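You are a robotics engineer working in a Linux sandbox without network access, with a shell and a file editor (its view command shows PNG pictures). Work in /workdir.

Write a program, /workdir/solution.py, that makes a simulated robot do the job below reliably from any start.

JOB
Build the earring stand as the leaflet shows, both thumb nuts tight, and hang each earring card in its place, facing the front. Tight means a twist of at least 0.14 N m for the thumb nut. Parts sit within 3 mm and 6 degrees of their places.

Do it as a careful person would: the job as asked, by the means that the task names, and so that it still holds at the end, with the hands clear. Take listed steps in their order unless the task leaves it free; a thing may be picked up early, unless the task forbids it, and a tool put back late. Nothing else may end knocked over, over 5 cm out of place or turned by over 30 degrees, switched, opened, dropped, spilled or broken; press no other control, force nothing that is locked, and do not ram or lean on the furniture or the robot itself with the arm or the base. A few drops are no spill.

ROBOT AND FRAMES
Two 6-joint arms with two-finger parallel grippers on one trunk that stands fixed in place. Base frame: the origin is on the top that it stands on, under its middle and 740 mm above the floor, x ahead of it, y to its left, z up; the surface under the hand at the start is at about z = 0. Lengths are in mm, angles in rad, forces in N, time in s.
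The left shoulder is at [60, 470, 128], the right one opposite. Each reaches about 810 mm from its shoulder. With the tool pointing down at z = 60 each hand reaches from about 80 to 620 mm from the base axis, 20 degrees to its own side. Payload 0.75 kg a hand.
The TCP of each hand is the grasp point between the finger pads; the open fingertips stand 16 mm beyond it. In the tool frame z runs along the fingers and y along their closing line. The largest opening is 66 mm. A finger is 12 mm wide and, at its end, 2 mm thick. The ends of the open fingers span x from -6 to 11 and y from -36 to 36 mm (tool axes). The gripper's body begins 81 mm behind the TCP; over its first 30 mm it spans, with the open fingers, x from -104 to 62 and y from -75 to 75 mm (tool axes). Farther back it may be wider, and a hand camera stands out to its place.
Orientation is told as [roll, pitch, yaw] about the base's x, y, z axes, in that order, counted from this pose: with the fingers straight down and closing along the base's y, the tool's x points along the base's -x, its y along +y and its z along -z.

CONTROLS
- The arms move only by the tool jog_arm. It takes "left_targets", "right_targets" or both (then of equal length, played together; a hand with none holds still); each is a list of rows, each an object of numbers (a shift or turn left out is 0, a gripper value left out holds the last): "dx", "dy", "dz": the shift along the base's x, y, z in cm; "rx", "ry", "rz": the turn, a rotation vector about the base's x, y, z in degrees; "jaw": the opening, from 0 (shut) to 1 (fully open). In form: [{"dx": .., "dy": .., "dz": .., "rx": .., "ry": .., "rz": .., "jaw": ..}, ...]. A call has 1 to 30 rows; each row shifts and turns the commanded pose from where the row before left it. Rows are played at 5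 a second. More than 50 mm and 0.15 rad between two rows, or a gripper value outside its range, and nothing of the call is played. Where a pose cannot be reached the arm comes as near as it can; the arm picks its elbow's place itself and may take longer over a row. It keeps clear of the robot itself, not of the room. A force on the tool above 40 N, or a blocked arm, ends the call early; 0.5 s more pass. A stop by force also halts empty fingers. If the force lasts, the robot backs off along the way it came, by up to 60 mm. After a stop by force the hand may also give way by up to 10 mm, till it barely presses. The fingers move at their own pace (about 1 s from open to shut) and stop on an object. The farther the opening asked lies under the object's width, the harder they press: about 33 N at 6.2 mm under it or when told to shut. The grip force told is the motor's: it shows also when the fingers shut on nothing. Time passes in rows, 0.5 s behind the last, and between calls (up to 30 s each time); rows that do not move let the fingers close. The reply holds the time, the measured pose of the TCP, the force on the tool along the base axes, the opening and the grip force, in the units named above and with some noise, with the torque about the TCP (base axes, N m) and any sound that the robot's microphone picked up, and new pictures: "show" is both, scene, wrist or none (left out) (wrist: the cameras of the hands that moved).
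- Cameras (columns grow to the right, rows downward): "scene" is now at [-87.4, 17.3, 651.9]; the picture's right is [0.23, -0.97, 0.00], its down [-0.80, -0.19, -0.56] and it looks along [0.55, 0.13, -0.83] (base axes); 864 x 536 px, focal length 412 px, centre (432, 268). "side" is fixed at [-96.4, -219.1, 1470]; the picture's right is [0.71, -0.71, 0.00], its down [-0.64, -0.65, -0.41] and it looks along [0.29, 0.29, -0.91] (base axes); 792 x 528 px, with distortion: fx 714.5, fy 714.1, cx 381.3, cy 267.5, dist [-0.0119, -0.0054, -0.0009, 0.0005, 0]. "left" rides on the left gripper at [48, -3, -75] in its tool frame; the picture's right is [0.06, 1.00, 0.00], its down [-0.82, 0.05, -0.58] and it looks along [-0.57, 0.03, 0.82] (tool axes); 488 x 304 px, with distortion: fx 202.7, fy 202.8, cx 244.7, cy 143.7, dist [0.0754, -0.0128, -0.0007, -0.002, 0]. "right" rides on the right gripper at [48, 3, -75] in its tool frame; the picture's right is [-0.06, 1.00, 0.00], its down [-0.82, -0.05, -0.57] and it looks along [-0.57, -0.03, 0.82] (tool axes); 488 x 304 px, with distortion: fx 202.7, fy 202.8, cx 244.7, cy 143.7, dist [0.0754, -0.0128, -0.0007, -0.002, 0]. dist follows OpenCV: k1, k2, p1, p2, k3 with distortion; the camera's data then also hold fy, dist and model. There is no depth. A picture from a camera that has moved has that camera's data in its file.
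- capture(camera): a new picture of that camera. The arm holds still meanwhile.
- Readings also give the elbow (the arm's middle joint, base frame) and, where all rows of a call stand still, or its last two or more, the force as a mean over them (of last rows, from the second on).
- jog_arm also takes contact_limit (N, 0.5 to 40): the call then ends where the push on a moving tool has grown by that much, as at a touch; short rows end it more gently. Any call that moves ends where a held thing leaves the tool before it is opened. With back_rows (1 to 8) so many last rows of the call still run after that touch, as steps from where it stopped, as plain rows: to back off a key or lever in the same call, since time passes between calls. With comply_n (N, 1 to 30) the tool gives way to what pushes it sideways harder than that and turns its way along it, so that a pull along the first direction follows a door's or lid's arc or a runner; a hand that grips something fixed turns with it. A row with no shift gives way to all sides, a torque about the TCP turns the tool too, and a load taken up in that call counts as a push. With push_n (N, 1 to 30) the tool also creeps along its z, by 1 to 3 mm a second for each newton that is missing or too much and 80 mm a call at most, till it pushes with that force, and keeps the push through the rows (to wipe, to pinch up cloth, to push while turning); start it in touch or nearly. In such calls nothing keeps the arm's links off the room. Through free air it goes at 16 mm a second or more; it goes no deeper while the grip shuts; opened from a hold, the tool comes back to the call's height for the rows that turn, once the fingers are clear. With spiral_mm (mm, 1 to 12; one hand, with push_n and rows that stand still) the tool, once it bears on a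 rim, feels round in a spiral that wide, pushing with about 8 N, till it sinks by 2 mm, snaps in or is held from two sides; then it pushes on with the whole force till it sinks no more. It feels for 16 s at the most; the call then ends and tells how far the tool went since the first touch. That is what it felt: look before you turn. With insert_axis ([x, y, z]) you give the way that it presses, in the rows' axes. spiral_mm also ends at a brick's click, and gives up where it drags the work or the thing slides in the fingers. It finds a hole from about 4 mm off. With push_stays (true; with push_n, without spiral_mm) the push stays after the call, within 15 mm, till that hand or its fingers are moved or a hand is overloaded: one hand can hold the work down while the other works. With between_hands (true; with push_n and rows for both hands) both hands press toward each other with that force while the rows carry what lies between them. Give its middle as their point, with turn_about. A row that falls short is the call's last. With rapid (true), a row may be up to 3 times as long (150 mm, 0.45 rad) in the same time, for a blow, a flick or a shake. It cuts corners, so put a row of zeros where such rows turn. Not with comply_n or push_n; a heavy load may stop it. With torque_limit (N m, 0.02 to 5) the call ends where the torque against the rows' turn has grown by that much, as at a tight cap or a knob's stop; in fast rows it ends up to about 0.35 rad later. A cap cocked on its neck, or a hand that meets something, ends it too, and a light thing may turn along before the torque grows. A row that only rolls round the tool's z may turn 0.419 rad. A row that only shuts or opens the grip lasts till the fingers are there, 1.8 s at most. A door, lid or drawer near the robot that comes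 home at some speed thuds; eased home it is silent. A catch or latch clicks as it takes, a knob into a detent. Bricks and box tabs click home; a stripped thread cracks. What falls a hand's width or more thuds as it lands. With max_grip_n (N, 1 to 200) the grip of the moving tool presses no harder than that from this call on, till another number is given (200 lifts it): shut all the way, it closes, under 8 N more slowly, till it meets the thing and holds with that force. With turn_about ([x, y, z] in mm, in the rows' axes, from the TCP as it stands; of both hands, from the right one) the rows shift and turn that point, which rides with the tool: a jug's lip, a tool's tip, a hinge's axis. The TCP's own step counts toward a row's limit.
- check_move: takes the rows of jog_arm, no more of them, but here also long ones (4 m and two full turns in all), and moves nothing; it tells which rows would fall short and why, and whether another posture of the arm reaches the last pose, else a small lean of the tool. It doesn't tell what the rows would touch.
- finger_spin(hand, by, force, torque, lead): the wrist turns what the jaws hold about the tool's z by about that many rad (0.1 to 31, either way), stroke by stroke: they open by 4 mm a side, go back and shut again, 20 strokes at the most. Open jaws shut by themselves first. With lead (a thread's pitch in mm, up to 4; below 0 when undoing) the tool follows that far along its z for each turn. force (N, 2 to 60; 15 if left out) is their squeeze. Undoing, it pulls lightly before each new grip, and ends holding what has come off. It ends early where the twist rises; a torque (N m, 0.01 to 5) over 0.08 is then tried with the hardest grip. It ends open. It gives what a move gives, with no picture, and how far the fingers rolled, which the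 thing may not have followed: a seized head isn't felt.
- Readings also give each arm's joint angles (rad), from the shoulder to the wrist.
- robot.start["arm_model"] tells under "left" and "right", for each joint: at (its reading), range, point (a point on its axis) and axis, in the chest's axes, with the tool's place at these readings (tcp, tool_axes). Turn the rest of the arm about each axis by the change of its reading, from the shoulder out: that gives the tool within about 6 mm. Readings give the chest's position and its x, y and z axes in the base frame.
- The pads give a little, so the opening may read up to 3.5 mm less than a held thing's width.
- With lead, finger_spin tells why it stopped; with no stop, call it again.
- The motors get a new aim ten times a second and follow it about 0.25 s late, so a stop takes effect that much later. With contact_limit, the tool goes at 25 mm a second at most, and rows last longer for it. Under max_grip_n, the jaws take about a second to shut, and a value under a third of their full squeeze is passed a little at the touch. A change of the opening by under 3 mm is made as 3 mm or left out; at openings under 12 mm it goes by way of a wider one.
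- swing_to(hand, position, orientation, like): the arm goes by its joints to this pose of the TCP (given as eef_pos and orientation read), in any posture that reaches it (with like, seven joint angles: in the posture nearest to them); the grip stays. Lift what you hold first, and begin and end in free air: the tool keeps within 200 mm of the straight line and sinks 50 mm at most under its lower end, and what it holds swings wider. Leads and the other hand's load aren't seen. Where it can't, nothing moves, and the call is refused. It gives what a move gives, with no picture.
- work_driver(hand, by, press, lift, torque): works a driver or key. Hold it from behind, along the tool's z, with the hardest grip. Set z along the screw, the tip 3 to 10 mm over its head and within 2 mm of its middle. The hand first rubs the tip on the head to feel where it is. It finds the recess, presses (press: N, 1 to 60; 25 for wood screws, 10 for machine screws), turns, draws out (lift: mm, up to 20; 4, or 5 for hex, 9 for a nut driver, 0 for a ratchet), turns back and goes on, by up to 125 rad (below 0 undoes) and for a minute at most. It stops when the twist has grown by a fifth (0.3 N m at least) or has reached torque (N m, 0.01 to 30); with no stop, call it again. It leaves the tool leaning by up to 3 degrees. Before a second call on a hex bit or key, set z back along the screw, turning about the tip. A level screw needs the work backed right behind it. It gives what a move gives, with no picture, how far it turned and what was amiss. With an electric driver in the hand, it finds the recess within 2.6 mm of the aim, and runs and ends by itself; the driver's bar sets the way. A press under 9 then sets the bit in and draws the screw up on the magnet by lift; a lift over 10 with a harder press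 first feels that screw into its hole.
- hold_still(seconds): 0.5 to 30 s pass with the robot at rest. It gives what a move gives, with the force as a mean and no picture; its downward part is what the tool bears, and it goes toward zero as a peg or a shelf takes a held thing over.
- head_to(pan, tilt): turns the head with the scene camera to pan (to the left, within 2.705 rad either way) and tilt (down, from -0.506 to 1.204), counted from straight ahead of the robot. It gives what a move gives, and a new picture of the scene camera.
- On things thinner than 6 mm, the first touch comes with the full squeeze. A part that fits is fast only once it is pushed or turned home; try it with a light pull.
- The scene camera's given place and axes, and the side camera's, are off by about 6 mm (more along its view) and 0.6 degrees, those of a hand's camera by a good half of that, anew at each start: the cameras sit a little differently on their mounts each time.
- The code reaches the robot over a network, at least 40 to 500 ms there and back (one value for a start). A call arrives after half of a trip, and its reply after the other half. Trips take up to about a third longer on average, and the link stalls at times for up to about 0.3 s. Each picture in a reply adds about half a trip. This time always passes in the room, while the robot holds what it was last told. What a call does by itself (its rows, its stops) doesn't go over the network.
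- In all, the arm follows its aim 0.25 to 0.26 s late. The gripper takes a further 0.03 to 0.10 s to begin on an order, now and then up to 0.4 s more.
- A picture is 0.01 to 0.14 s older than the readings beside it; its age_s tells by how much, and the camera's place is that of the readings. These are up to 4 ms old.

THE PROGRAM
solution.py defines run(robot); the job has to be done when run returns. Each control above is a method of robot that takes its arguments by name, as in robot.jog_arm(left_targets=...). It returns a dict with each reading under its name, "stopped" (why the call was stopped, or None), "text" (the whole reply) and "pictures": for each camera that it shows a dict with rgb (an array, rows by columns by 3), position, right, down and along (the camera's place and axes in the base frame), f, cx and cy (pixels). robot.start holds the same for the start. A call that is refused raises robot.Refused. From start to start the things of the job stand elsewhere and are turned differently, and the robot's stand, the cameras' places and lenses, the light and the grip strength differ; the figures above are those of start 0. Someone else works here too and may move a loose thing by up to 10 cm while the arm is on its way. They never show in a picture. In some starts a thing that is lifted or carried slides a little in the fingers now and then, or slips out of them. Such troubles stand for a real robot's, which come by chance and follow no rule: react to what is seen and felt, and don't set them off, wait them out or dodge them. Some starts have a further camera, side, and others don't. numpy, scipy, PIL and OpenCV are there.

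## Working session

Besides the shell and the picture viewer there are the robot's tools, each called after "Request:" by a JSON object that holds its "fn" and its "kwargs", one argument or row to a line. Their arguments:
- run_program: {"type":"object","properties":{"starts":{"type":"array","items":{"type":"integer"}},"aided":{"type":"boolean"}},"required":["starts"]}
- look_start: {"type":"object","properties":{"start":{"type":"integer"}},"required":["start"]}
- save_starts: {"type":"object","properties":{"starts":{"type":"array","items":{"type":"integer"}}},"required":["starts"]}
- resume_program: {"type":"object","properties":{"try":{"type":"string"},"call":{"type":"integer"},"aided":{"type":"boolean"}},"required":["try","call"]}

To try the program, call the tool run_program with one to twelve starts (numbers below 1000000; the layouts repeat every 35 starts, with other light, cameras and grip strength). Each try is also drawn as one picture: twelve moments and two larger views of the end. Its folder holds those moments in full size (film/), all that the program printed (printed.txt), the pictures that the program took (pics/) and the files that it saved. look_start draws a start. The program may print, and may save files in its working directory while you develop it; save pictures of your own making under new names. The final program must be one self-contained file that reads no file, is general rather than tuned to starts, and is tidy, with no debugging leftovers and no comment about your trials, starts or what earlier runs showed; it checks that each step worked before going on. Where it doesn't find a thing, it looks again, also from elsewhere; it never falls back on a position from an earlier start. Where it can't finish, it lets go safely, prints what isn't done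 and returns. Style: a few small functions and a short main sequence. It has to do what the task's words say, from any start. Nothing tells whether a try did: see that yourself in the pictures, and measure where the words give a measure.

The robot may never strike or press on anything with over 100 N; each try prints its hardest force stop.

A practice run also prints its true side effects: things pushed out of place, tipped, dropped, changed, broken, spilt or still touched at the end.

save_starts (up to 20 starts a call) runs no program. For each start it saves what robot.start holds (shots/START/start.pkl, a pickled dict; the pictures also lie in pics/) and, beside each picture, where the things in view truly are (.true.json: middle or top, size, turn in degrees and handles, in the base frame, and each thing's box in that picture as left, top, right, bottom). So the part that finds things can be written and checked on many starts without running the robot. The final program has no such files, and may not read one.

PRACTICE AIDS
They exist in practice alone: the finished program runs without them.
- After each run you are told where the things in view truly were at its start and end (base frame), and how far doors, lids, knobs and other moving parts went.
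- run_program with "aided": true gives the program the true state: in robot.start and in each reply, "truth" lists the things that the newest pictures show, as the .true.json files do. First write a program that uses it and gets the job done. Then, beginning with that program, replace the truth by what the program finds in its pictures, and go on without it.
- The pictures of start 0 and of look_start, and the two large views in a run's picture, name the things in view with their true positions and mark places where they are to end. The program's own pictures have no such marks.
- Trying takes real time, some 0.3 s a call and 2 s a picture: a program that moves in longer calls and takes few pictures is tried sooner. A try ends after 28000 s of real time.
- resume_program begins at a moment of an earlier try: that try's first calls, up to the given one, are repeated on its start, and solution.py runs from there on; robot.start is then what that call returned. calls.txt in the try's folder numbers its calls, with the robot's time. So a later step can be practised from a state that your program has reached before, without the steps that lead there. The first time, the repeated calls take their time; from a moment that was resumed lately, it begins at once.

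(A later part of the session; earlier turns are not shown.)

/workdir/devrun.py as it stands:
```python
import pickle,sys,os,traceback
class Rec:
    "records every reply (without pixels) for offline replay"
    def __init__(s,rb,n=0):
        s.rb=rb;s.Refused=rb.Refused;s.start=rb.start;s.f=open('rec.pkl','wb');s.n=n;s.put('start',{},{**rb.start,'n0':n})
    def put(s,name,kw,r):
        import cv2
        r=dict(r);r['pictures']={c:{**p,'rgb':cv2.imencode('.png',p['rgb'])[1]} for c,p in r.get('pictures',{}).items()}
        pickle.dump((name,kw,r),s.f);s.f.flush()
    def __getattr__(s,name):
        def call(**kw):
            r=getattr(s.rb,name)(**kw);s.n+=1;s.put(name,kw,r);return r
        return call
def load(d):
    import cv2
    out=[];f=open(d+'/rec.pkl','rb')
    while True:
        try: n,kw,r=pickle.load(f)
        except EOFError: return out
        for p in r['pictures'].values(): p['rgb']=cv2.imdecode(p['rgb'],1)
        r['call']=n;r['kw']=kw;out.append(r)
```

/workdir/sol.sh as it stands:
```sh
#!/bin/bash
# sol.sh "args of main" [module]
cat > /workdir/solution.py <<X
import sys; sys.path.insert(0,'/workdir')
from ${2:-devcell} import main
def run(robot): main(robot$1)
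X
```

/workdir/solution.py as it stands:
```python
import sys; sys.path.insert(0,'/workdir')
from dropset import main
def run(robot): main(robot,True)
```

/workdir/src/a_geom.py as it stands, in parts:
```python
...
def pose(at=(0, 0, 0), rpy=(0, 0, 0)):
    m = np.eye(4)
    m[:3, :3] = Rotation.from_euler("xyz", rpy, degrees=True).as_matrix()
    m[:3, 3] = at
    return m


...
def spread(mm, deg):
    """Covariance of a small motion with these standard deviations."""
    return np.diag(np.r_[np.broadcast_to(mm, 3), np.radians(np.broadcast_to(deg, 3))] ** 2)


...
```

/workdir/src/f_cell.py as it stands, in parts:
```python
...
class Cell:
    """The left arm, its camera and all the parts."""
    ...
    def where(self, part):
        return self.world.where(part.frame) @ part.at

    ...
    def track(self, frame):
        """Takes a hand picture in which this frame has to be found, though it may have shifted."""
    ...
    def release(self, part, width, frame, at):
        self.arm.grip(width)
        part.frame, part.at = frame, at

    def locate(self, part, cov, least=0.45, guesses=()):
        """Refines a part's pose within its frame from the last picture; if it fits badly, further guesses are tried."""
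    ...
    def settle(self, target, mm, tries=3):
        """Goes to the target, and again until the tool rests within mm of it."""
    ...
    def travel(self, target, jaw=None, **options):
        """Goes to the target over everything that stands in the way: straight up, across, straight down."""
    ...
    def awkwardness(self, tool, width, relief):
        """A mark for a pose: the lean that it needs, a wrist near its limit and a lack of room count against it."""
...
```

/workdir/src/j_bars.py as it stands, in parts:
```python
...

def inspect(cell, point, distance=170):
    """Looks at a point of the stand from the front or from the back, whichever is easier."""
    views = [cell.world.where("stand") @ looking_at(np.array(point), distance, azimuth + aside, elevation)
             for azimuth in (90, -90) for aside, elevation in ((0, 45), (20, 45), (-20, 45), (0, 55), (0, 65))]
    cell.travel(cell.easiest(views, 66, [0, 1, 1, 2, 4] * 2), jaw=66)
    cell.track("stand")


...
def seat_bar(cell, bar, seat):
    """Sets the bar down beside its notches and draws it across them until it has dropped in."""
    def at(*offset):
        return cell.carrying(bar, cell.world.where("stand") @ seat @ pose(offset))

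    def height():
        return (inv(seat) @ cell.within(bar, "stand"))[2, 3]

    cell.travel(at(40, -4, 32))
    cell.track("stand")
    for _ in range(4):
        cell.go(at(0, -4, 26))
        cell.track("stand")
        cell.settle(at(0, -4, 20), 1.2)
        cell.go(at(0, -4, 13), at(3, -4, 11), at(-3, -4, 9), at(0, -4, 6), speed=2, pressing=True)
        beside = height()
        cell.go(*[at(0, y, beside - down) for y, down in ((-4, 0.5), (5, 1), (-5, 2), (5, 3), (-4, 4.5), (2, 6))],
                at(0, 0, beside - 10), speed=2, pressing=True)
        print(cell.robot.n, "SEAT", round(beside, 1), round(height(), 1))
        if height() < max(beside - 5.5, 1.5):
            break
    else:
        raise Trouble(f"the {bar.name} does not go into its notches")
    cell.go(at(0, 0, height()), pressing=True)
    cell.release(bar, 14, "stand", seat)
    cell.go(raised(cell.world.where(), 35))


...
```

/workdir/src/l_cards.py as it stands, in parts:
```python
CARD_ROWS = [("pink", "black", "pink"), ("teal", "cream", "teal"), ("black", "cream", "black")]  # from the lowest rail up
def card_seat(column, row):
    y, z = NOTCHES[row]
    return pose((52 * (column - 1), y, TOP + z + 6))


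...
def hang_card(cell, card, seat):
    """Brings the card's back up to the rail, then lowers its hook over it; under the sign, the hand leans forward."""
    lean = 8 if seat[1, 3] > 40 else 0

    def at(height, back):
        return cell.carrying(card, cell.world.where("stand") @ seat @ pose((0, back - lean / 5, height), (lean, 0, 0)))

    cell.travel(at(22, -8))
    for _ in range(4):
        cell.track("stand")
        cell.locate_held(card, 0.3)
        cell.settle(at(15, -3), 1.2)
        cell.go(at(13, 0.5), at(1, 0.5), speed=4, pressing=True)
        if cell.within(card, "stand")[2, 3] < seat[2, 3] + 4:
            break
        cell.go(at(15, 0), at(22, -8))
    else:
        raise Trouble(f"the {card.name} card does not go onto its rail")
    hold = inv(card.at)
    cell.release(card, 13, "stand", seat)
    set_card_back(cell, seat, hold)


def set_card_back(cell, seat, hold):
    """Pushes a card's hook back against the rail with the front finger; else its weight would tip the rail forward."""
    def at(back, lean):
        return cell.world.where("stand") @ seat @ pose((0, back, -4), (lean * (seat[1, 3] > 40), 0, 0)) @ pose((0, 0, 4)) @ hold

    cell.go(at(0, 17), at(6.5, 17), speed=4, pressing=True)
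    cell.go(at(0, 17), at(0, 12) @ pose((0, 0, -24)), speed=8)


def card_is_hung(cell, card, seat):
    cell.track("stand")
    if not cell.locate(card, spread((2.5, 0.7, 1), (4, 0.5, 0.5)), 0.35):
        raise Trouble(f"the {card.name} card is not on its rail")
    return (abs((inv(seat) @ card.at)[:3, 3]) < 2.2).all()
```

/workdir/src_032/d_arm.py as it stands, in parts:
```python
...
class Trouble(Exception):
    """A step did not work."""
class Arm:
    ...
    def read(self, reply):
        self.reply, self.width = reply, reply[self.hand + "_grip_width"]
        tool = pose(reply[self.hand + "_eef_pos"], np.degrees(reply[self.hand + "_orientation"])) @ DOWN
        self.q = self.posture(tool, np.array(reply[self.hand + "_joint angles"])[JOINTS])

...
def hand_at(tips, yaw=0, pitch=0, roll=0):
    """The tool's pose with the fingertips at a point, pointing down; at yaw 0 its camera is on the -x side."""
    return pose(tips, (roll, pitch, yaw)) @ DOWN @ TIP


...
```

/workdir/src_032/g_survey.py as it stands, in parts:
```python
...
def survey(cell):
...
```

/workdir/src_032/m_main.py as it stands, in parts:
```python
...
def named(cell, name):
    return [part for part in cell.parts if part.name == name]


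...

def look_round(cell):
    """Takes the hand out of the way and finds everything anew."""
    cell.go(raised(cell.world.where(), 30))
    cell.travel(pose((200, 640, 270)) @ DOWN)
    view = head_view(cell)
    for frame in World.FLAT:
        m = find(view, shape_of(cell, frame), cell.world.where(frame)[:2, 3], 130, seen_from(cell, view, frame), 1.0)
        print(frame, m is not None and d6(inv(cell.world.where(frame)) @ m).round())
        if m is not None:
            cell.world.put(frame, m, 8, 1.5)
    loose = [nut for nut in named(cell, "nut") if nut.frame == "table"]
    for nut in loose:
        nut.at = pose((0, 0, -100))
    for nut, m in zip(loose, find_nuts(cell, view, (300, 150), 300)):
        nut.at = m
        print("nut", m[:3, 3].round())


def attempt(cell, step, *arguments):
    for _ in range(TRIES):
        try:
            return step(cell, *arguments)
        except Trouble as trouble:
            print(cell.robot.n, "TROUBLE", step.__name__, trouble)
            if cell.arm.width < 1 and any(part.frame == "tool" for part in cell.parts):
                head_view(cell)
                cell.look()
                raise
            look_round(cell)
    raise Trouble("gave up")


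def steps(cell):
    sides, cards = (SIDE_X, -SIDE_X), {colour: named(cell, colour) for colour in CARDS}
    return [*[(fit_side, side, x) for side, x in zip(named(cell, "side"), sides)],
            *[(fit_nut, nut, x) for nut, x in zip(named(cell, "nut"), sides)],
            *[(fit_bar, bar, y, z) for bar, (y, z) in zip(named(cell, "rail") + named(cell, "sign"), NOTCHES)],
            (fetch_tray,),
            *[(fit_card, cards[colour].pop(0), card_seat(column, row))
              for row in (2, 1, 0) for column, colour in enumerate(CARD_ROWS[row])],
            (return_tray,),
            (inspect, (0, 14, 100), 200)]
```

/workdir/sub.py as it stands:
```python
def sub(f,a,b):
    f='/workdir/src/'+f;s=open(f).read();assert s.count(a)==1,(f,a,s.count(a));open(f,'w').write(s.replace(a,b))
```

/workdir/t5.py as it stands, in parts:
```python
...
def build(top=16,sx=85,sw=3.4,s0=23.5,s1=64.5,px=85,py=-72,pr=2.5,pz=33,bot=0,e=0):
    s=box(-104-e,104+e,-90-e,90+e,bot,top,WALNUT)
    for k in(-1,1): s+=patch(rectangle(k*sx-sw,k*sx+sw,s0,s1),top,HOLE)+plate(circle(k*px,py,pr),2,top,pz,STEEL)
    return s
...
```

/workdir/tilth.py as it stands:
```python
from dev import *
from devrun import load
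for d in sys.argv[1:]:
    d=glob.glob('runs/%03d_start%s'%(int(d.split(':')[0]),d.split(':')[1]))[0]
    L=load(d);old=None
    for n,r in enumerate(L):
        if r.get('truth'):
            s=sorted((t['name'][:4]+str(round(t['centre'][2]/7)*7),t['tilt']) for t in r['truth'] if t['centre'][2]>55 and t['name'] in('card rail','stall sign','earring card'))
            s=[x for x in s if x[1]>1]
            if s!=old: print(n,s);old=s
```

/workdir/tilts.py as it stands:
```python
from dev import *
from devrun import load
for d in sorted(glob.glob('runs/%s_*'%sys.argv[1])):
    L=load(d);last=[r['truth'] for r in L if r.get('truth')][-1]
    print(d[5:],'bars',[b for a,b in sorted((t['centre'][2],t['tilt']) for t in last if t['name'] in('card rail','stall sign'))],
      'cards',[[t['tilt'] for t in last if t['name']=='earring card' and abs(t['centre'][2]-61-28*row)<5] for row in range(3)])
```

View /workdir/v/a.png

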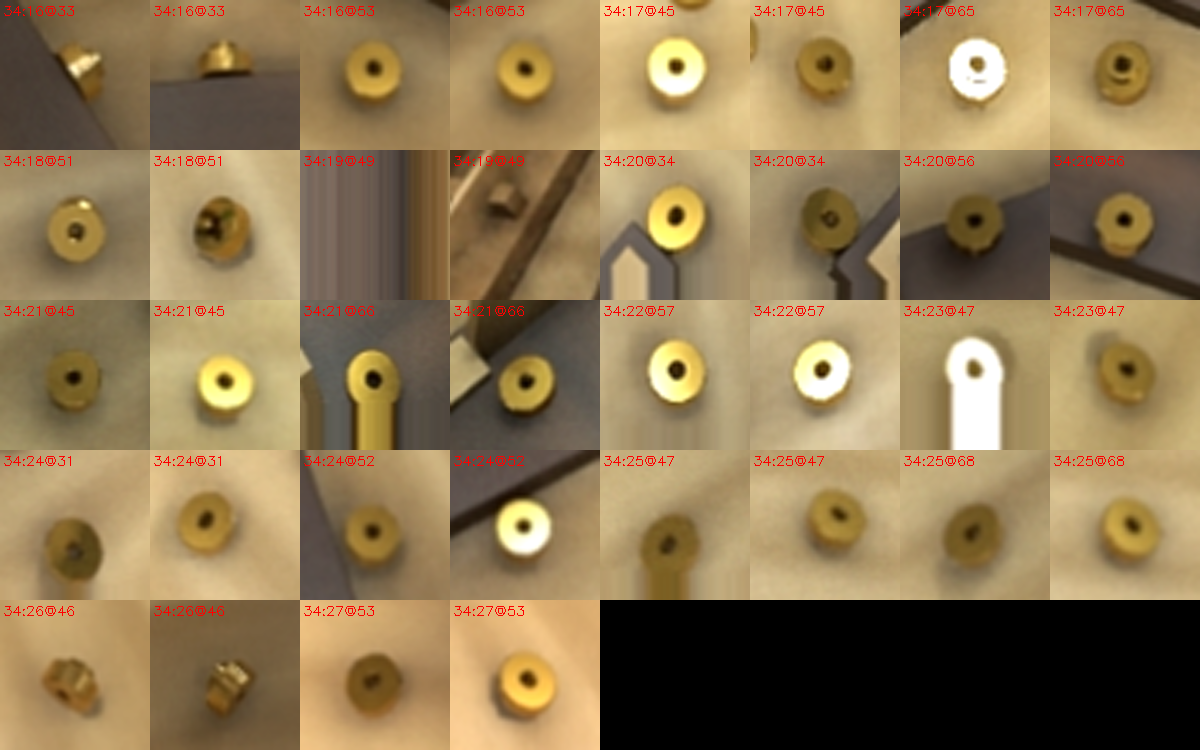

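```bash
cd /workdir; cp -r src src_034; python3 - <<'X'
from sub import sub
sub('j_bars.py','''        print(cell.robot.n, "SEAT", round(beside, 1), round(height(), 1))
''','')
sub('m_main.py','''        print(frame, m is not None and d6(inv(cell.world.where(frame)) @ m).round())
''','')
sub('m_main.py','''        print("nut", m[:3, 3].round())
''','')
sub('l_cards.py','''    hold = inv(card.at)
    cell.release(card, 13, "stand", seat)
    set_card_back(cell, seat, hold)


def set_card_back(cell, seat, hold):
    """Pushes a card's hook back against the rail with the front finger; else its weight would tip the rail forward."""
    def at(back, lean):
        return cell.world.where("stand") @ seat @ pose((0, back, -4), (lean * (seat[1, 3] > 40), 0, 0)) @ pose((0, 0, 4)) @ hold

    cell.go(at(0, 17), at(6.5, 17), speed=4, pressing=True)
    cell.go(at(0, 17), at(0, 12) @ pose((0, 0, -24)), speed=8)
''','''    cell.release(card, 13, "stand", seat)
    cell.go(cell.world.where() @ pose((0, 0, -24)), speed=8)


def set_card_back(cell, card, seat, depth):
    """Pushes a card's hook back against the rail with shut fingers; else its weight tips the rail forward."""
    def at(back, up=0):
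        return cell.world.where("stand") @ seat @ pose((0, back - 7, up - 3)) @ hand

    ways = [pose(rpy=(8, 0, 0)) @ hand_at((0, 0, 0), yaw, pitch) for yaw in (0, 180) for pitch in (0, -8, 8)]
    relief = cell.relief([part for part in cell.parts if part.name in CARDS])
    hand = min(ways, key=lambda way: cell.awkwardness(cell.world.where("stand") @ seat @ pose((0, -10, 0)) @ way, 0, relief))
    cell.travel(at(-7, 25), jaw=0)
    cell.track("stand")
    cell.settle(at(-6), 1.5)
    cell.go(at(depth), speed=3, pressing=True)
    cell.go(at(-7), at(-9, 25), speed=8)


def lean(part, seat):
    """By how many degrees a part leans from its seat."""
    return np.degrees(np.arccos(min(part.at[:3, 2] @ seat[:3, 2], 1)))
''')
sub('m_main.py','''def look_round(cell):''','''def straighten_row(cell, cards, seats):
    for depth in (4, 5.5, 7, 7):
        inspect(cell, seats[1][:3, 3] - (0, 0, 15), (90,))
        for card in cards:
            cell.locate(card, spread((1, 1, 0.5), (4, 0.5, 0.5)), 0.3)
        print("LEAN", [round(lean(card, seat), 1) for card, seat in zip(cards, seats)])
        if depth > 4 and np.median([lean(card, seat) for card, seat in zip(cards, seats)]) < 3.5:
            return
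        for card, seat in zip(cards, seats):
            set_card_back(cell, card, seat, depth)
    raise Trouble("a row of cards does not hang straight")


def look_round(cell):''')
s=open('src/m_main.py').read()
s=s[:s.index('def attempt')]+'''def attempt(cell, step, *arguments):
    for _ in range(3):
        try:
            return step(cell, *arguments)
        except Trouble as trouble:
            print("Trying again:", trouble)
            if cell.arm.width < 1 and any(part.frame == "tool" for part in cell.parts):
                raise
            look_round(cell)
    raise Trouble("gave up")


def steps(cell):
    sides, cards = (SIDE_X, -SIDE_X), {colour: named(cell, colour) for colour in CARDS}
    job = [*[(fit_side, side, x) for side, x in zip(named(cell, "side"), sides)],
           *[(fit_nut, nut, x) for nut, x in zip(named(cell, "nut"), sides)],
           *[(fit_bar, bar, y, z) for bar, (y, z) in zip(named(cell, "rail") + named(cell, "sign"), NOTCHES)],
           (fetch_tray,)]
    for row in (2, 1, 0):
        hung, seats = [cards[colour].pop(0) for colour in CARD_ROWS[row]], [card_seat(column, row) for column in range(3)]
        job += [*[(fit_card, card, seat) for card, seat in zip(hung, seats)], (straighten_row, hung, seats)]
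    return job + [(return_tray,), (inspect, (0, 14, 100), (90, -90), 200)]


def run(robot):
    cell = Cell(robot)
    try:
        survey(cell)
        for step in steps(cell):
            attempt(cell, *step)
    except (Trouble, robot.Refused) as trouble:
        print("Not finished:", trouble)
'''
open('src/m_main.py','w').write(s)
sub('j_bars.py','def inspect(cell, point, distance=170):','def inspect(cell, point, azimuths=(90, -90), distance=170):')
sub('j_bars.py','for azimuth in (90, -90) for','for azimuth in azimuths for')
sub('j_bars.py','[0, 1, 1, 2, 4] * 2','[0, 1, 1, 2, 4] * len(azimuths)')
sub('l_cards.py','    lean = 8 if seat[1, 3] > 40 else 0\n','    tilt = 8 if seat[1, 3] > 40 else 0\n')
sub('l_cards.py','back - lean / 5, height), (lean, 0, 0)','back - tilt / 5, height), (tilt, 0, 0)')
X
cat > build.py <<'X'
"joins src/*.py into solution.py"
import glob,sys
parts=[open(f).read().strip('\n') for f in sorted(glob.glob('/workdir/src/[a-z]_*.py')) if not any(k in f for k in sys.argv[1:])]
open('/workdir/solution.py','w').write('\n\n\n'.join(parts)+'\n')
X
python3 build.py n_search; python3 -c "import solution"; python3 -m pyflakes solution.py 2>&1 | head; wc solution.py
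```

```text
python3.13: No module named pyflakes
 1498  8650 68726 solution.py
```

```bash
cd /workdir; ./sol.sh ",None,99,3"
```

```text
(no output)
```

Request:
{"fn": "run_program", "kwargs": {
  "starts": [13,28,29,30,31,32,33,34,7,9],
  "aided": true
}}

```text
start 13: the program ran to its end; ended at 1108 s after 582 calls; force stops 0; side effects: none; picture: runs/035_start13/film.png
truly, at the start (base frame, mm): earring stand base middle [190.0, 166.0, 18.0], turned 101.0 degrees; stepped side middle [380.0, 512.0, 84.0], turned -81.0 degrees; stepped side middle [386.0, 472.0, 84.0], turned -81.0 degrees; card rail middle [395.0, 358.0, 32.0], turned 9.0 degrees; card rail middle [391.0, 384.0, 32.0], turned 9.0 degrees; card rail middle [387.0, 410.0, 32.0], turned 9.0 degrees; stall sign middle [383.0, 435.0, 45.0], turned 9.0 degrees; earring card middle [414.0, 57.0, 31.0], turned -101.0 degrees; earring card middle [370.0, 123.0, 31.0], turned -101.0 degrees; earring card middle [458.0, -9.0, 31.0], turned -101.0 degrees; earring card middle [348.0, 13.0, 31.0], turned -101.0 degrees; earring card middle [425.0, 112.0, 31.0], turned -101.0 degrees; earring card middle [469.0, 46.0, 31.0], turned -101.0 degrees; earring card middle [403.0, 2.0, 31.0], turned -101.0 degrees; earring card middle [359.0, 68.0, 31.0], turned -101.0 degrees; earring card middle [480.0, 101.0, 31.0], turned -101.0 degrees
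truly, at the end (base frame, mm): earring stand base middle [192.0, 170.0, 18.0], turned 101.0 degrees; stepped side middle [206.0, 86.0, 84.0], turned 101.0 degrees; stepped side middle [174.0, 253.0, 84.0], turned 101.0 degrees; card rail middle [216.0, 174.0, 74.0], turned -79.0 degrees; card rail middle [178.0, 167.0, 102.0], turned -79.0 degrees; card rail middle [141.0, 159.0, 130.0], turned -79.0 degrees; stall sign middle [116.0, 155.0, 171.0], turned -79.0 degrees; earring card middle [226.0, 123.0, 61.0], turned 101.0 degrees; earring card middle [151.0, 109.0, 117.0], turned 101.0 degrees; earring card middle [206.0, 225.0, 61.0], turned 101.0 degrees; earring card middle [188.0, 116.0, 89.0], turned 101.0 degrees; earring card middle [178.0, 167.0, 89.0], turned 101.0 degrees; earring card middle [471.0, 45.0, 31.0], turned -101.0 degrees; earring card middle [132.0, 211.0, 117.0], turned 101.0 degrees; earring card middle [141.0, 159.0, 117.0], turned 101.0 degrees; earring card middle [216.0, 175.0, 61.0], turned 101.0 degrees
['15@493 a move was cut short: stopped in row 4 (']

start 28: the program ran to its end; ended at 1209 s after 650 calls; force stops 0; side effects: none; picture: runs/035_start28/film.png
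truly, at the start (base frame, mm): earring stand base middle [277.0, 191.0, 18.0], turned 89.0 degrees; stepped side middle [332.0, 507.0, 84.0], turned -82.0 degrees; stepped side middle [337.0, 467.0, 84.0], turned -82.0 degrees; card rail middle [344.0, 353.0, 32.0], turned 8.0 degrees; card rail middle [341.0, 379.0, 32.0], turned 8.0 degrees; card rail middle [337.0, 405.0, 32.0], turned 8.0 degrees; stall sign middle [334.0, 430.0, 45.0], turned 8.0 degrees; earring card middle [412.0, -29.0, 31.0], turned -85.0 degrees; earring card middle [351.0, 22.0, 31.0], turned -85.0 degrees; earring card middle [473.0, -79.0, 31.0], turned -85.0 degrees; earring card middle [361.0, -89.0, 31.0], turned -85.0 degrees; earring card middle [407.0, 27.0, 31.0], turned -85.0 degrees; earring card middle [468.0, -24.0, 31.0], turned -85.0 degrees; earring card middle [417.0, -84.0, 31.0], turned -85.0 degrees; earring card middle [356.0, -34.0, 31.0], turned -85.0 degrees; earring card middle [463.0, 32.0, 31.0], turned -85.0 degrees
truly, at the end (base frame, mm): earring stand base middle [278.0, 192.0, 18.0], turned 88.0 degrees; stepped side middle [274.0, 108.0, 84.0], turned 88.0 degrees; stepped side middle [279.0, 277.0, 84.0], turned 88.0 degrees; card rail middle [302.0, 191.0, 74.0], turned -92.0 degrees; card rail middle [264.0, 193.0, 102.0], turned -92.0 degrees; card rail middle [226.0, 195.0, 130.0], turned -92.0 degrees; stall sign middle [200.0, 196.0, 171.0], turned -92.0 degrees; earring card middle [301.0, 138.0, 61.0], turned 88.0 degrees; earring card middle [225.0, 142.0, 117.0], turned 88.0 degrees; earring card middle [304.0, 243.0, 61.0], turned 88.0 degrees; earring card middle [263.0, 140.0, 89.0], turned 88.0 degrees; earring card middle [265.0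, 192.0, 89.0], turned 88.0 degrees; earring card middle [266.0, 244.0, 89.0], turned 88.0 degrees; earring card middle [228.0, 246.0, 117.0], turned 88.0 degrees; earring card middle [227.0, 192.0, 117.0], turned 88.0 degrees; earring card middle [303.0, 190.0, 61.0], turned 88.0 degrees
[]

start 29: the program ran to its end; ended at 74 s after 37 calls; force stops 0; side effects: none; picture: runs/035_start29/film.png
truly, at the start (base frame, mm): earring stand base middle [222.0, 176.0, 18.0], turned -172.0 degrees; stepped side middle [279.0, 501.0, 84.0], turned -91.0 degrees; stepped side middle [278.0, 461.0, 84.0], turned -91.0 degrees; card rail middle [268.0, 347.0, 32.0], turned -1.0 degrees; card rail middle [269.0, 373.0, 32.0], turned -1.0 degrees; card rail middle [269.0, 399.0, 32.0], turned -1.0 degrees; stall sign middle [269.0, 425.0, 45.0], turned -1.0 degrees; earring card middle [388.0, -45.0, 31.0], turned -85.0 degrees; earring card middle [328.0, 6.0, 31.0], turned -85.0 degrees; earring card middle [449.0, -97.0, 31.0], turned -85.0 degrees; earring card middle [337.0, -106.0, 31.0], turned -85.0 degrees; earring card middle [384.0, 10.0, 31.0], turned -85.0 degrees; earring card middle [444.0, -41.0, 31.0], turned -85.0 degrees; earring card middle [393.0, -101.0, 31.0], turned -85.0 degrees; earring card middle [333.0, -50.0, 31.0], turned -85.0 degrees; earring card middle [440.0, 15.0, 31.0], turned -85.0 degrees
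truly, at the end (base frame, mm): earring stand base middle [221.0, 175.0, 18.0], turned -172.0 degrees; stepped side middle [341.0, 322.0, 40.0], turned 140.0 degrees; stepped side middle [138.0, 162.0, 84.0], turned -172.0 degrees; card rail middle [270.0, 344.0, 43.0], turned 1.0 degrees; card rail middle [271.0, 372.0, 37.0], turned -1.0 degrees; card rail middle [269.0, 398.0, 34.0], turned -1.0 degrees; stall sign middle [269.0, 427.0, 45.0], turned -1.0 degrees; earring card middle [388.0, -45.0, 31.0], turned -85.0 degrees; earring card middle [328.0, 6.0, 31.0], turned -85.0 degrees; earring card middle [449.0, -97.0, 31.0], turned -85.0 degrees; earring card middle [337.0, -106.0, 31.0], turned -85.0 degrees; earring card middle [384.0, 10.0, 31.0], turned -85.0 degrees; earring card middle [444.0, -41.0, 31.0], turned -85.0 degrees; earring card middle [393.0, -101.0, 31.0], turned -85.0 degrees; earring card middle [333.0, -50.0, 31.0], turned -85.0 degrees; earring card middle [440.0, 15.0, 31.0], turned -85.0 degrees
['1@37 a move was cut short: stopped in row 9 (']

start 30: the program ran to its end; ended at 1191 s after 638 calls; force stops 0; side effects: es card12 is still touched; picture: runs/035_start30/film.png
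truly, at the start (base frame, mm): earring stand base middle [416.0, 218.0, 18.0], turned -93.0 degrees; stepped side middle [321.0, 522.0, 84.0], turned -87.0 degrees; stepped side middle [323.0, 482.0, 84.0], turned -87.0 degrees; card rail middle [320.0, 368.0, 32.0], turned 3.0 degrees; card rail middle [319.0, 394.0, 32.0], turned 3.0 degrees; card rail middle [317.0, 420.0, 32.0], turned 3.0 degrees; stall sign middle [316.0, 446.0, 45.0], turned 3.0 degrees; earring card middle [403.0, -10.0, 31.0], turned -87.0 degrees; earring card middle [344.0, 44.0, 31.0], turned -87.0 degrees; earring card middle [461.0, -63.0, 31.0], turned -87.0 degrees; earring card middle [350.0, -68.0, 31.0], turned -87.0 degrees; earring card middle [400.0, 46.0, 31.0], turned -87.0 degrees; earring card middle [459.0, -7.0, 31.0], turned -87.0 degrees; earring card middle [406.0, -66.0, 31.0], turned -87.0 degrees; earring card middle [347.0, -12.0, 31.0], turned -87.0 degrees; earring card middle [456.0, 49.0, 31.0], turned -87.0 degrees
truly, at the end (base frame, mm): earring stand base middle [411.0, 218.0, 18.0], turned -94.0 degrees; stepped side middle [419.0, 303.0, 84.0], turned -94.0 degrees; stepped side middle [407.0, 133.0, 84.0], turned -93.0 degrees; card rail middle [387.0, 220.0, 74.0], turned -94.0 degrees; card rail middle [425.0, 217.0, 102.0], turned -94.0 degrees; card rail middle [463.0, 216.0, 130.0], turned -94.0 degrees; stall sign middle [490.0, 213.0, 175.0], turned -95.0 degrees; earring card middle [246.0, -3.0, 31.0], turned -91.0 degrees; earring card middle [191.0, 64.0, 31.0], turned -91.0 degrees; earring card middle [300.0, -51.0, 31.0], turned -91.0 degrees; earring card middle [427.0, 258.0, 89.0], turned -94.0 degrees; earring card middle [425.0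, 219.0, 89.0], turned -94.0 degrees; earring card middle [202.0, 641.0, 234.0], turned 0.0 degrees; earring card middle [459.0, 161.0, 117.0], turned -94.0 degrees; earring card middle [463.0, 216.0, 117.0], turned -94.0 degrees; earring card middle [302.0, 41.0, 31.0], turned -91.0 degrees
['9@435 gave up', '10@463 a move was cut short: stopped in row 3 (', '15@638 gave up']

start 31: the program ran to its end; ended at 1377 s after 722 calls; force stops 0; side effects: none; picture: runs/035_start31/film.png
truly, at the start (base frame, mm): earring stand base middle [389.0, 212.0, 18.0], turned -91.0 degrees; stepped side middle [311.0, 512.0, 84.0], turned -90.0 degrees; stepped side middle [311.0, 472.0, 84.0], turned -90.0 degrees; card rail middle [302.0, 358.0, 32.0], turned 0.0 degrees; card rail middle [302.0, 384.0, 32.0], turned 0.0 degrees; card rail middle [302.0, 410.0, 32.0], turned 0.0 degrees; stall sign middle [302.0, 436.0, 45.0], turned 0.0 degrees; earring card middle [420.0, -42.0, 31.0], turned -91.0 degrees; earring card middle [364.0, 15.0, 31.0], turned -91.0 degrees; earring card middle [475.0, -99.0, 31.0], turned -91.0 degrees; earring card middle [363.0, -97.0, 31.0], turned -91.0 degrees; earring card middle [420.0, 14.0, 31.0], turned -91.0 degrees; earring card middle [476.0, -43.0, 31.0], turned -91.0 degrees; earring card middle [419.0, -98.0, 31.0], turned -91.0 degrees; earring card middle [364.0, -41.0, 31.0], turned -91.0 degrees; earring card middle [476.0, 13.0, 31.0], turned -91.0 degrees
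truly, at the end (base frame, mm): earring stand base middle [396.0, 223.0, 18.0], turned -87.0 degrees; stepped side middle [393.0, 308.0, 84.0], turned -87.0 degrees; stepped side middle [403.0, 138.0, 84.0], turned -87.0 degrees; card rail middle [372.0, 222.0, 74.0], turned -87.0 degrees; card rail middle [410.0, 223.0, 102.0], turned -87.0 degrees; card rail middle [448.0, 225.0, 130.0], turned -87.0 degrees; stall sign middle [474.0, 227.0, 171.0], turned -87.0 degrees; earring card middle [369.0, 275.0, 61.0], turned -87.0 degrees; earring card middle [357.0, 242.0, 21.0], turned 111.0 degrees; earring card middle [374.0, 178.0, 61.0], turned -85.0 degrees; earring card middle [408.0, 259.0, 89.0], turned -87.0 degrees; earring card middle [410.0, 223.0, 89.0], turned -87.0 degrees; earring card middle [413.0, 173.0, 89.0], turned -87.0 degrees; earring card middle [451.0, 174.0, 117.0], turned -87.0 degrees; earring card middle [448.0, 227.0, 117.0], turned -87.0 degrees; earring card middle [372.0, 215.0, 61.0], turned -87.0 degrees
['9@457 gave up']

start 32: the program ran to its end; ended at 1512 s after 690 calls; force stops 0; side effects: none; picture: runs/035_start32/film.png
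truly, at the start (base frame, mm): earring stand base middle [363.0, 191.0, 18.0], turned -99.0 degrees; stepped side middle [367.0, 510.0, 84.0], turned -93.0 degrees; stepped side middle [365.0, 470.0, 84.0], turned -93.0 degrees; card rail middle [350.0, 357.0, 32.0], turned -3.0 degrees; card rail middle [352.0, 383.0, 32.0], turned -3.0 degrees; card rail middle [353.0, 409.0, 32.0], turned -3.0 degrees; stall sign middle [355.0, 435.0, 45.0], turned -3.0 degrees; earring card middle [442.0, -37.0, 31.0], turned -91.0 degrees; earring card middle [388.0, 21.0, 31.0], turned -91.0 degrees; earring card middle [497.0, -94.0, 31.0], turned -91.0 degrees; earring card middle [385.0, -91.0, 31.0], turned -91.0 degrees; earring card middle [444.0, 19.0, 31.0], turned -91.0 degrees; earring card middle [498.0, -38.0, 31.0], turned -91.0 degrees; earring card middle [441.0, -93.0, 31.0], turned -91.0 degrees; earring card middle [386.0, -35.0, 31.0], turned -91.0 degrees; earring card middle [500.0, 18.0, 31.0], turned -91.0 degrees
truly, at the end (base frame, mm): earring stand base middle [374.0, 203.0, 18.0], turned -97.0 degrees; stepped side middle [385.0, 288.0, 84.0], turned -97.0 degrees; stepped side middle [365.0, 119.0, 84.0], turned -96.0 degrees; card rail middle [349.0, 206.0, 74.0], turned -97.0 degrees; card rail middle [387.0, 202.0, 102.0], turned -97.0 degrees; card rail middle [425.0, 198.0, 130.0], turned -97.0 degrees; stall sign middle [452.0, 194.0, 171.0], turned -97.0 degrees; earring card middle [355.0, 256.0, 61.0], turned -97.0 degrees; earring card middle [449.0, 241.0, 19.0], turned 46.0 degrees; earring card middle [276.0, -13.0, 31.0], turned -97.0 degrees; earring card middle [94.0, -29.0, 5.0], turned -53.0 degrees; earring card middle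 [387.0, 203.0, 89.0], turned -97.0 degrees; earring card middle [381.0, 150.0, 89.0], turned -97.0 degrees; earring card middle [418.0, 147.0, 117.0], turned -97.0 degrees; earring card middle [58.0, 63.0, 5.0], turned 111.0 degrees; earring card middle [348.0, 194.0, 61.0], turned -97.0 degrees
['9@470 gave up', '10@478 a move was cut short: stopped in row 8 (', '13@553 gave up', '19@667 gave up']

start 33: the program ran to its end; ended at 1206 s after 634 calls; force stops 0; side effects: none; picture: runs/035_start33/film.png
truly, at the start (base frame, mm): earring stand base middle [371.0, 191.0, 18.0], turned -99.0 degrees; stepped side middle [395.0, 504.0, 84.0], turned -98.0 degrees; stepped side middle [389.0, 464.0, 84.0], turned -98.0 degrees; card rail middle [366.0, 352.0, 32.0], turned -8.0 degrees; card rail middle [370.0, 378.0, 32.0], turned -8.0 degrees; card rail middle [373.0, 404.0, 32.0], turned -8.0 degrees; stall sign middle [377.0, 430.0, 45.0], turned -8.0 degrees; earring card middle [431.0, -54.0, 31.0], turned -90.0 degrees; earring card middle [375.0, 1.0, 31.0], turned -90.0 degrees; earring card middle [488.0, -110.0, 31.0], turned -90.0 degrees; earring card middle [376.0, -111.0, 31.0], turned -90.0 degrees; earring card middle [431.0, 2.0, 31.0], turned -90.0 degrees; earring card middle [487.0, -54.0, 31.0], turned -90.0 degrees; earring card middle [432.0, -110.0, 31.0], turned -90.0 degrees; earring card middle [375.0, -55.0, 31.0], turned -90.0 degrees; earring card middle [487.0, 2.0, 31.0], turned -90.0 degrees
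truly, at the end (base frame, mm): earring stand base middle [369.0, 195.0, 18.0], turned -103.0 degrees; stepped side middle [391.0, 277.0, 84.0], turned -103.0 degrees; stepped side middle [352.0, 112.0, 84.0], turned -103.0 degrees; card rail middle [346.0, 201.0, 74.0], turned -103.0 degrees; card rail middle [383.0, 192.0, 102.0], turned -103.0 degrees; card rail middle [420.0, 183.0, 130.0], turned -103.0 degrees; stall sign middle [445.0, 177.0, 171.0], turned -103.0 degrees; earring card middle [358.0, 253.0, 61.0], turned -103.0 degrees; earring card middle [431.0, 232.0, 117.0], turned -103.0 degrees; earring card middle [333.0, 149.0, 61.0], turned -103.0 degrees; earring card middle [394.0, 241.0, 89.0], turned -103.0 degrees; earring card middle [383.0, 191.0, 89.0], turned -103.0 degrees; earring card middle [371.0, 141.0, 89.0], turned -103.0 degrees; earring card middle [408.0, 132.0, 117.0], turned -103.0 degrees; earring card middle [419.0, 182.0, 117.0], turned -103.0 degrees; earring card middle [345.0, 200.0, 61.0], turned -103.0 degrees
[]

start 34: the program ran to its end; ended at 1277 s after 655 calls; force stops 0; side effects: none; picture: runs/035_start34/film.png
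truly, at the start (base frame, mm): earring stand base middle [197.0, 148.0, 18.0], turned 83.0 degrees; stepped side middle [416.0, 504.0, 84.0], turned -89.0 degrees; stepped side middle [417.0, 464.0, 84.0], turned -89.0 degrees; card rail middle [412.0, 350.0, 32.0], turned 1.0 degrees; card rail middle [411.0, 376.0, 32.0], turned 1.0 degrees; card rail middle [411.0, 402.0, 32.0], turned 1.0 degrees; stall sign middle [410.0, 428.0, 45.0], turned 1.0 degrees; earring card middle [430.0, 12.0, 31.0], turned -89.0 degrees; earring card middle [373.0, 67.0, 31.0], turned -89.0 degrees; earring card middle [487.0, -43.0, 31.0], turned -89.0 degrees; earring card middle [375.0, -45.0, 31.0], turned -89.0 degrees; earring card middle [429.0, 68.0, 31.0], turned -89.0 degrees; earring card middle [486.0, 13.0, 31.0], turned -89.0 degrees; earring card middle [431.0, -44.0, 31.0], turned -89.0 degrees; earring card middle [374.0, 11.0, 31.0], turned -89.0 degrees; earring card middle [485.0, 69.0, 31.0], turned -89.0 degrees
truly, at the end (base frame, mm): earring stand base middle [194.0, 159.0, 18.0], turned 85.0 degrees; stepped side middle [185.0, 75.0, 84.0], turned 85.0 degrees; stepped side middle [199.0, 244.0, 84.0], turned 85.0 degrees; card rail middle [218.0, 157.0, 74.0], turned -95.0 degrees; card rail middle [180.0, 161.0, 102.0], turned -95.0 degrees; card rail middle [142.0, 163.0, 130.0], turned -95.0 degrees; stall sign middle [116.0, 166.0, 171.0], turned -95.0 degrees; earring card middle [214.0, 105.0, 61.0], turned 85.0 degrees; earring card middle [138.0, 106.0, 117.0], turned 85.0 degrees; earring card middle [223.0, 208.0, 61.0], turned 85.0 degrees; earring card middle [264.0, 3.0, 3.0], turned -104.0 degrees; earring card middle [180.0, 162.0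, 89.0], turned 85.0 degrees; earring card middle [185.0, 212.0, 89.0], turned 85.0 degrees; earring card middle [147.0, 215.0, 117.0], turned 85.0 degrees; earring card middle [143.0, 163.0, 117.0], turned 85.0 degrees; earring card middle [218.0, 157.0, 61.0], turned 85.0 degrees
['13@515 a move was cut short: stopped in row 12 ']

start 7: the program ran to its end; ended at 993 s after 522 calls; force stops 0; side effects: none; picture: runs/035_start7/film.png
truly, at the start (base frame, mm): earring stand base middle [387.0, 196.0, 18.0], turned -87.0 degrees; stepped side middle [389.0, 507.0, 84.0], turned -86.0 degrees; stepped side middle [392.0, 467.0, 84.0], turned -86.0 degrees; card rail middle [391.0, 353.0, 32.0], turned 4.0 degrees; card rail middle [390.0, 379.0, 32.0], turned 4.0 degrees; card rail middle [388.0, 405.0, 32.0], turned 4.0 degrees; stall sign middle [386.0, 431.0, 45.0], turned 4.0 degrees; earring card middle [432.0, -20.0, 31.0], turned -87.0 degrees; earring card middle [373.0, 33.0, 31.0], turned -87.0 degrees; earring card middle [491.0, -73.0, 31.0], turned -87.0 degrees; earring card middle [379.0, -79.0, 31.0], turned -87.0 degrees; earring card middle [429.0, 36.0, 31.0], turned -87.0 degrees; earring card middle [488.0, -17.0, 31.0], turned -87.0 degrees; earring card middle [435.0, -76.0, 31.0], turned -87.0 degrees; earring card middle [376.0, -23.0, 31.0], turned -87.0 degrees; earring card middle [485.0, 39.0, 31.0], turned -87.0 degrees
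truly, at the end (base frame, mm): earring stand base middle [386.0, 195.0, 18.0], turned -86.0 degrees; stepped side middle [382.0, 280.0, 84.0], turned -86.0 degrees; stepped side middle [394.0, 110.0, 84.0], turned -86.0 degrees; card rail middle [362.0, 193.0, 74.0], turned -86.0 degrees; card rail middle [400.0, 196.0, 102.0], turned -86.0 degrees; card rail middle [437.0, 199.0, 130.0], turned -86.0 degrees; stall sign middle [465.0, 201.0, 171.0], turned -86.0 degrees; earring card middle [358.0, 245.0, 61.0], turned -86.0 degrees; earring card middle [433.0, 250.0, 117.0], turned -86.0 degrees; earring card middle [366.0, 141.0, 61.0], turned -86.0 degrees; earring card middle [396.0, 249.0, 89.0], turned -86.0 degrees; earring card middle [400.0, 194.0, 89.0], turned -86.0 degrees; earring card middle [403.0, 145.0, 89.0], turned -86.0 degrees; earring card middle [441.0, 145.0, 117.0], turned -86.0 degrees; earring card middle [437.0, 198.0, 117.0], turned -86.0 degrees; earring card middle [362.0, 195.0, 61.0], turned -86.0 degrees
['2@45 a move was cut short: stopped in row 5 (']

start 9: the program ran to its end; ended at 1162 s after 606 calls; force stops 0; side effects: none; picture: runs/035_start9/film.png
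truly, at the start (base frame, mm): earring stand base middle [375.0, 185.0, 18.0], turned -89.0 degrees; stepped side middle [416.0, 496.0, 84.0], turned -92.0 degrees; stepped side middle [414.0, 456.0, 84.0], turned -92.0 degrees; card rail middle [403.0, 342.0, 32.0], turned -2.0 degrees; card rail middle [404.0, 368.0, 32.0], turned -2.0 degrees; card rail middle [405.0, 394.0, 32.0], turned -2.0 degrees; stall sign middle [405.0, 420.0, 45.0], turned -2.0 degrees; earring card middle [434.0, -33.0, 31.0], turned -85.0 degrees; earring card middle [374.0, 18.0, 31.0], turned -85.0 degrees; earring card middle [494.0, -85.0, 31.0], turned -85.0 degrees; earring card middle [383.0, -94.0, 31.0], turned -85.0 degrees; earring card middle [429.0, 22.0, 31.0], turned -85.0 degrees; earring card middle [490.0, -29.0, 31.0], turned -85.0 degrees; earring card middle [439.0, -89.0, 31.0], turned -85.0 degrees; earring card middle [378.0, -38.0, 31.0], turned -85.0 degrees; earring card middle [485.0, 27.0, 31.0], turned -85.0 degrees
truly, at the end (base frame, mm): earring stand base middle [368.0, 186.0, 18.0], turned -89.0 degrees; stepped side middle [369.0, 271.0, 84.0], turned -89.0 degrees; stepped side middle [370.0, 101.0, 84.0], turned -89.0 degrees; card rail middle [343.0, 186.0, 74.0], turned -89.0 degrees; card rail middle [381.0, 187.0, 102.0], turned -89.0 degrees; card rail middle [419.0, 187.0, 130.0], turned -89.0 degrees; stall sign middle [445.0, 188.0, 171.0], turned -89.0 degrees; earring card middle [342.0, 238.0, 61.0], turned -89.0 degrees; earring card middle [418.0, 238.0, 117.0], turned -89.0 degrees; earring card middle [343.0, 135.0, 61.0], turned -89.0 degrees; earring card middle [381.0, 239.0, 89.0], turned -89.0 degrees; earring card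 middle [381.0, 187.0, 89.0], turned -89.0 degrees; earring card middle [382.0, 134.0, 89.0], turned -89.0 degrees; earring card middle [419.0, 135.0, 117.0], turned -89.0 degrees; earring card middle [419.0, 186.0, 117.0], turned -89.0 degrees; earring card middle [343.0, 184.0, 61.0], turned -89.0 degrees
[]
```

```bash
cd /workdir; python3 tilts.py 035; for s in 28 33 9 13 7 34; do echo $s $(grep -h LEAN runs/035_start$s/log.txt | sed 's/np.float64//g;s/[()]//g' | tr '\n' ' '); done; grep -h "Trying again\|FAILED" runs/035_*/log.txt | cut -c1-90 | sort | uniq -c | sort -rn | head -20
```

```text
035_start13 bars [0, 0, 0, 0] cards [[0, 0, 0], [0, 0], [1, 1, 1]]
035_start28 bars [0, 0, 0, 0] cards [[0, 0, 0], [1, 1, 1], [1, 1, 1]]
035_start29 bars [5, 9, 12, 7] cards [[], [], []]
035_start30 bars [0, 7, 0, 3] cards [[], [7, 7], [1, 5]]
035_start31 bars [3, 0, 0, 0] cards [[3, 3, 3], [2, 1, 1], [1, 5]]
035_start32 bars [0, 0, 0, 7] cards [[0, 0], [2, 2], [3]]
035_start33 bars [0, 0, 0, 0] cards [[1, 0, 1], [1, 1, 1], [3, 1, 1]]
035_start34 bars [0, 0, 0, 0] cards [[0, 0, 0], [0, 0], [1, 1, 1]]
035_start7 bars [0, 0, 0, 7] cards [[0, 0, 0], [2, 1, 1], [1, 1, 1]]
035_start9 bars [0, 0, 0, 0] cards [[1, 0, 0], [1, 1, 1], [3, 1, 2]]
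28 LEAN [6.7, 6.6, 7.0] LEAN [1.1, 0.9, 1.6] LEAN [6.6, 1.5, 6.4] LEAN [1.0, 0.8, 0.9] LEAN [1.2, 1.7, 0.7] LEAN [0.4, 1.3, 0.5]
33 LEAN [7.7, 7.3, 7.6] LEAN [3.4, 1.9, 1.7] LEAN [7.3, 6.8, 7.3] LEAN [2.0, 1.4, 1.3] LEAN [3.8, 4.5, 3.7] LEAN [1.3, 2.0, 1.0]
9 LEAN [7.3, 7.0, 7.1] LEAN [3.2, 2.6, 1.3] LEAN [2.5, 0.1, 1.6] LEAN [1.2, 3.5, 0.9] LEAN [1.7, 1.2, 0.9] LEAN [0.7, 1.1, 0.7]
13 LEAN [7.4, 7.5, 7.3] LEAN [1.6, 1.2, 1.2] LEAN [3.5, 0.9, 0.0] LEAN [1.2, 0.7, 0.0] LEAN [1.0, 1.1, 0.4] LEAN [0.9, 1.2, 0.5]
7 LEAN [8.3, 8.4, 8.4] LEAN [6.2, 6.2, 6.4] LEAN [1.9, 2.1, 1.8] LEAN [1.4, 0.5, 2.5] LEAN [1.9, 0.8, 0.9] LEAN [1.2, 3.8, 0.7] LEAN [3.3, 1.5, 1.0]
34 LEAN [6.9, 6.9, 7.6] LEAN [1.6, 2.1, 2.2] LEAN [0.0, 1.9, 1.4] LEAN [0.0, 0.6, 0.9] LEAN [0.8, 1.7, 1.2] LEAN [0.6, 1.1, 0.4]
      8 Trying again: the tray is not where it was
      3 Trying again: the teal is not between the fingers
      3 Trying again: the teal card does not go onto its rail
      3 Trying again: the black is not between the fingers
      2 Trying again: the pink is not between the fingers
      2 Trying again: the pink card does not go onto its rail
      2 Trying again: the hand is blocked
      2 Trying again: the black card is not on its rail
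      1 Trying again: the stand is not where it was
      1 Trying again: the rail does not go into its notches
      1 Trying again: a move was cut short: stopped in row 9 (left hand): the held thing left the 
      1 Trying again: a move was cut short: stopped in row 8 (left hand): the held thing left the 
      1 Trying again: a move was cut short: stopped in row 5 (left hand): the held thing left the 
      1 Trying again: a move was cut short: stopped in row 4 (left hand): the held thing left the 
      1 Trying again: a move was cut short: stopped in row 3 (left hand): the held thing left the 
      1 Trying again: a move was cut short: stopped in row 12 (left hand): the held thing left the
      1 667 FAILED 19 gave up
      1 638 FAILED 15 gave up
      1 553 FAILED 13 gave up
      1 515 FAILED 13 a move was cut short: stopped in row 12 (left hand): the held thing left the
```

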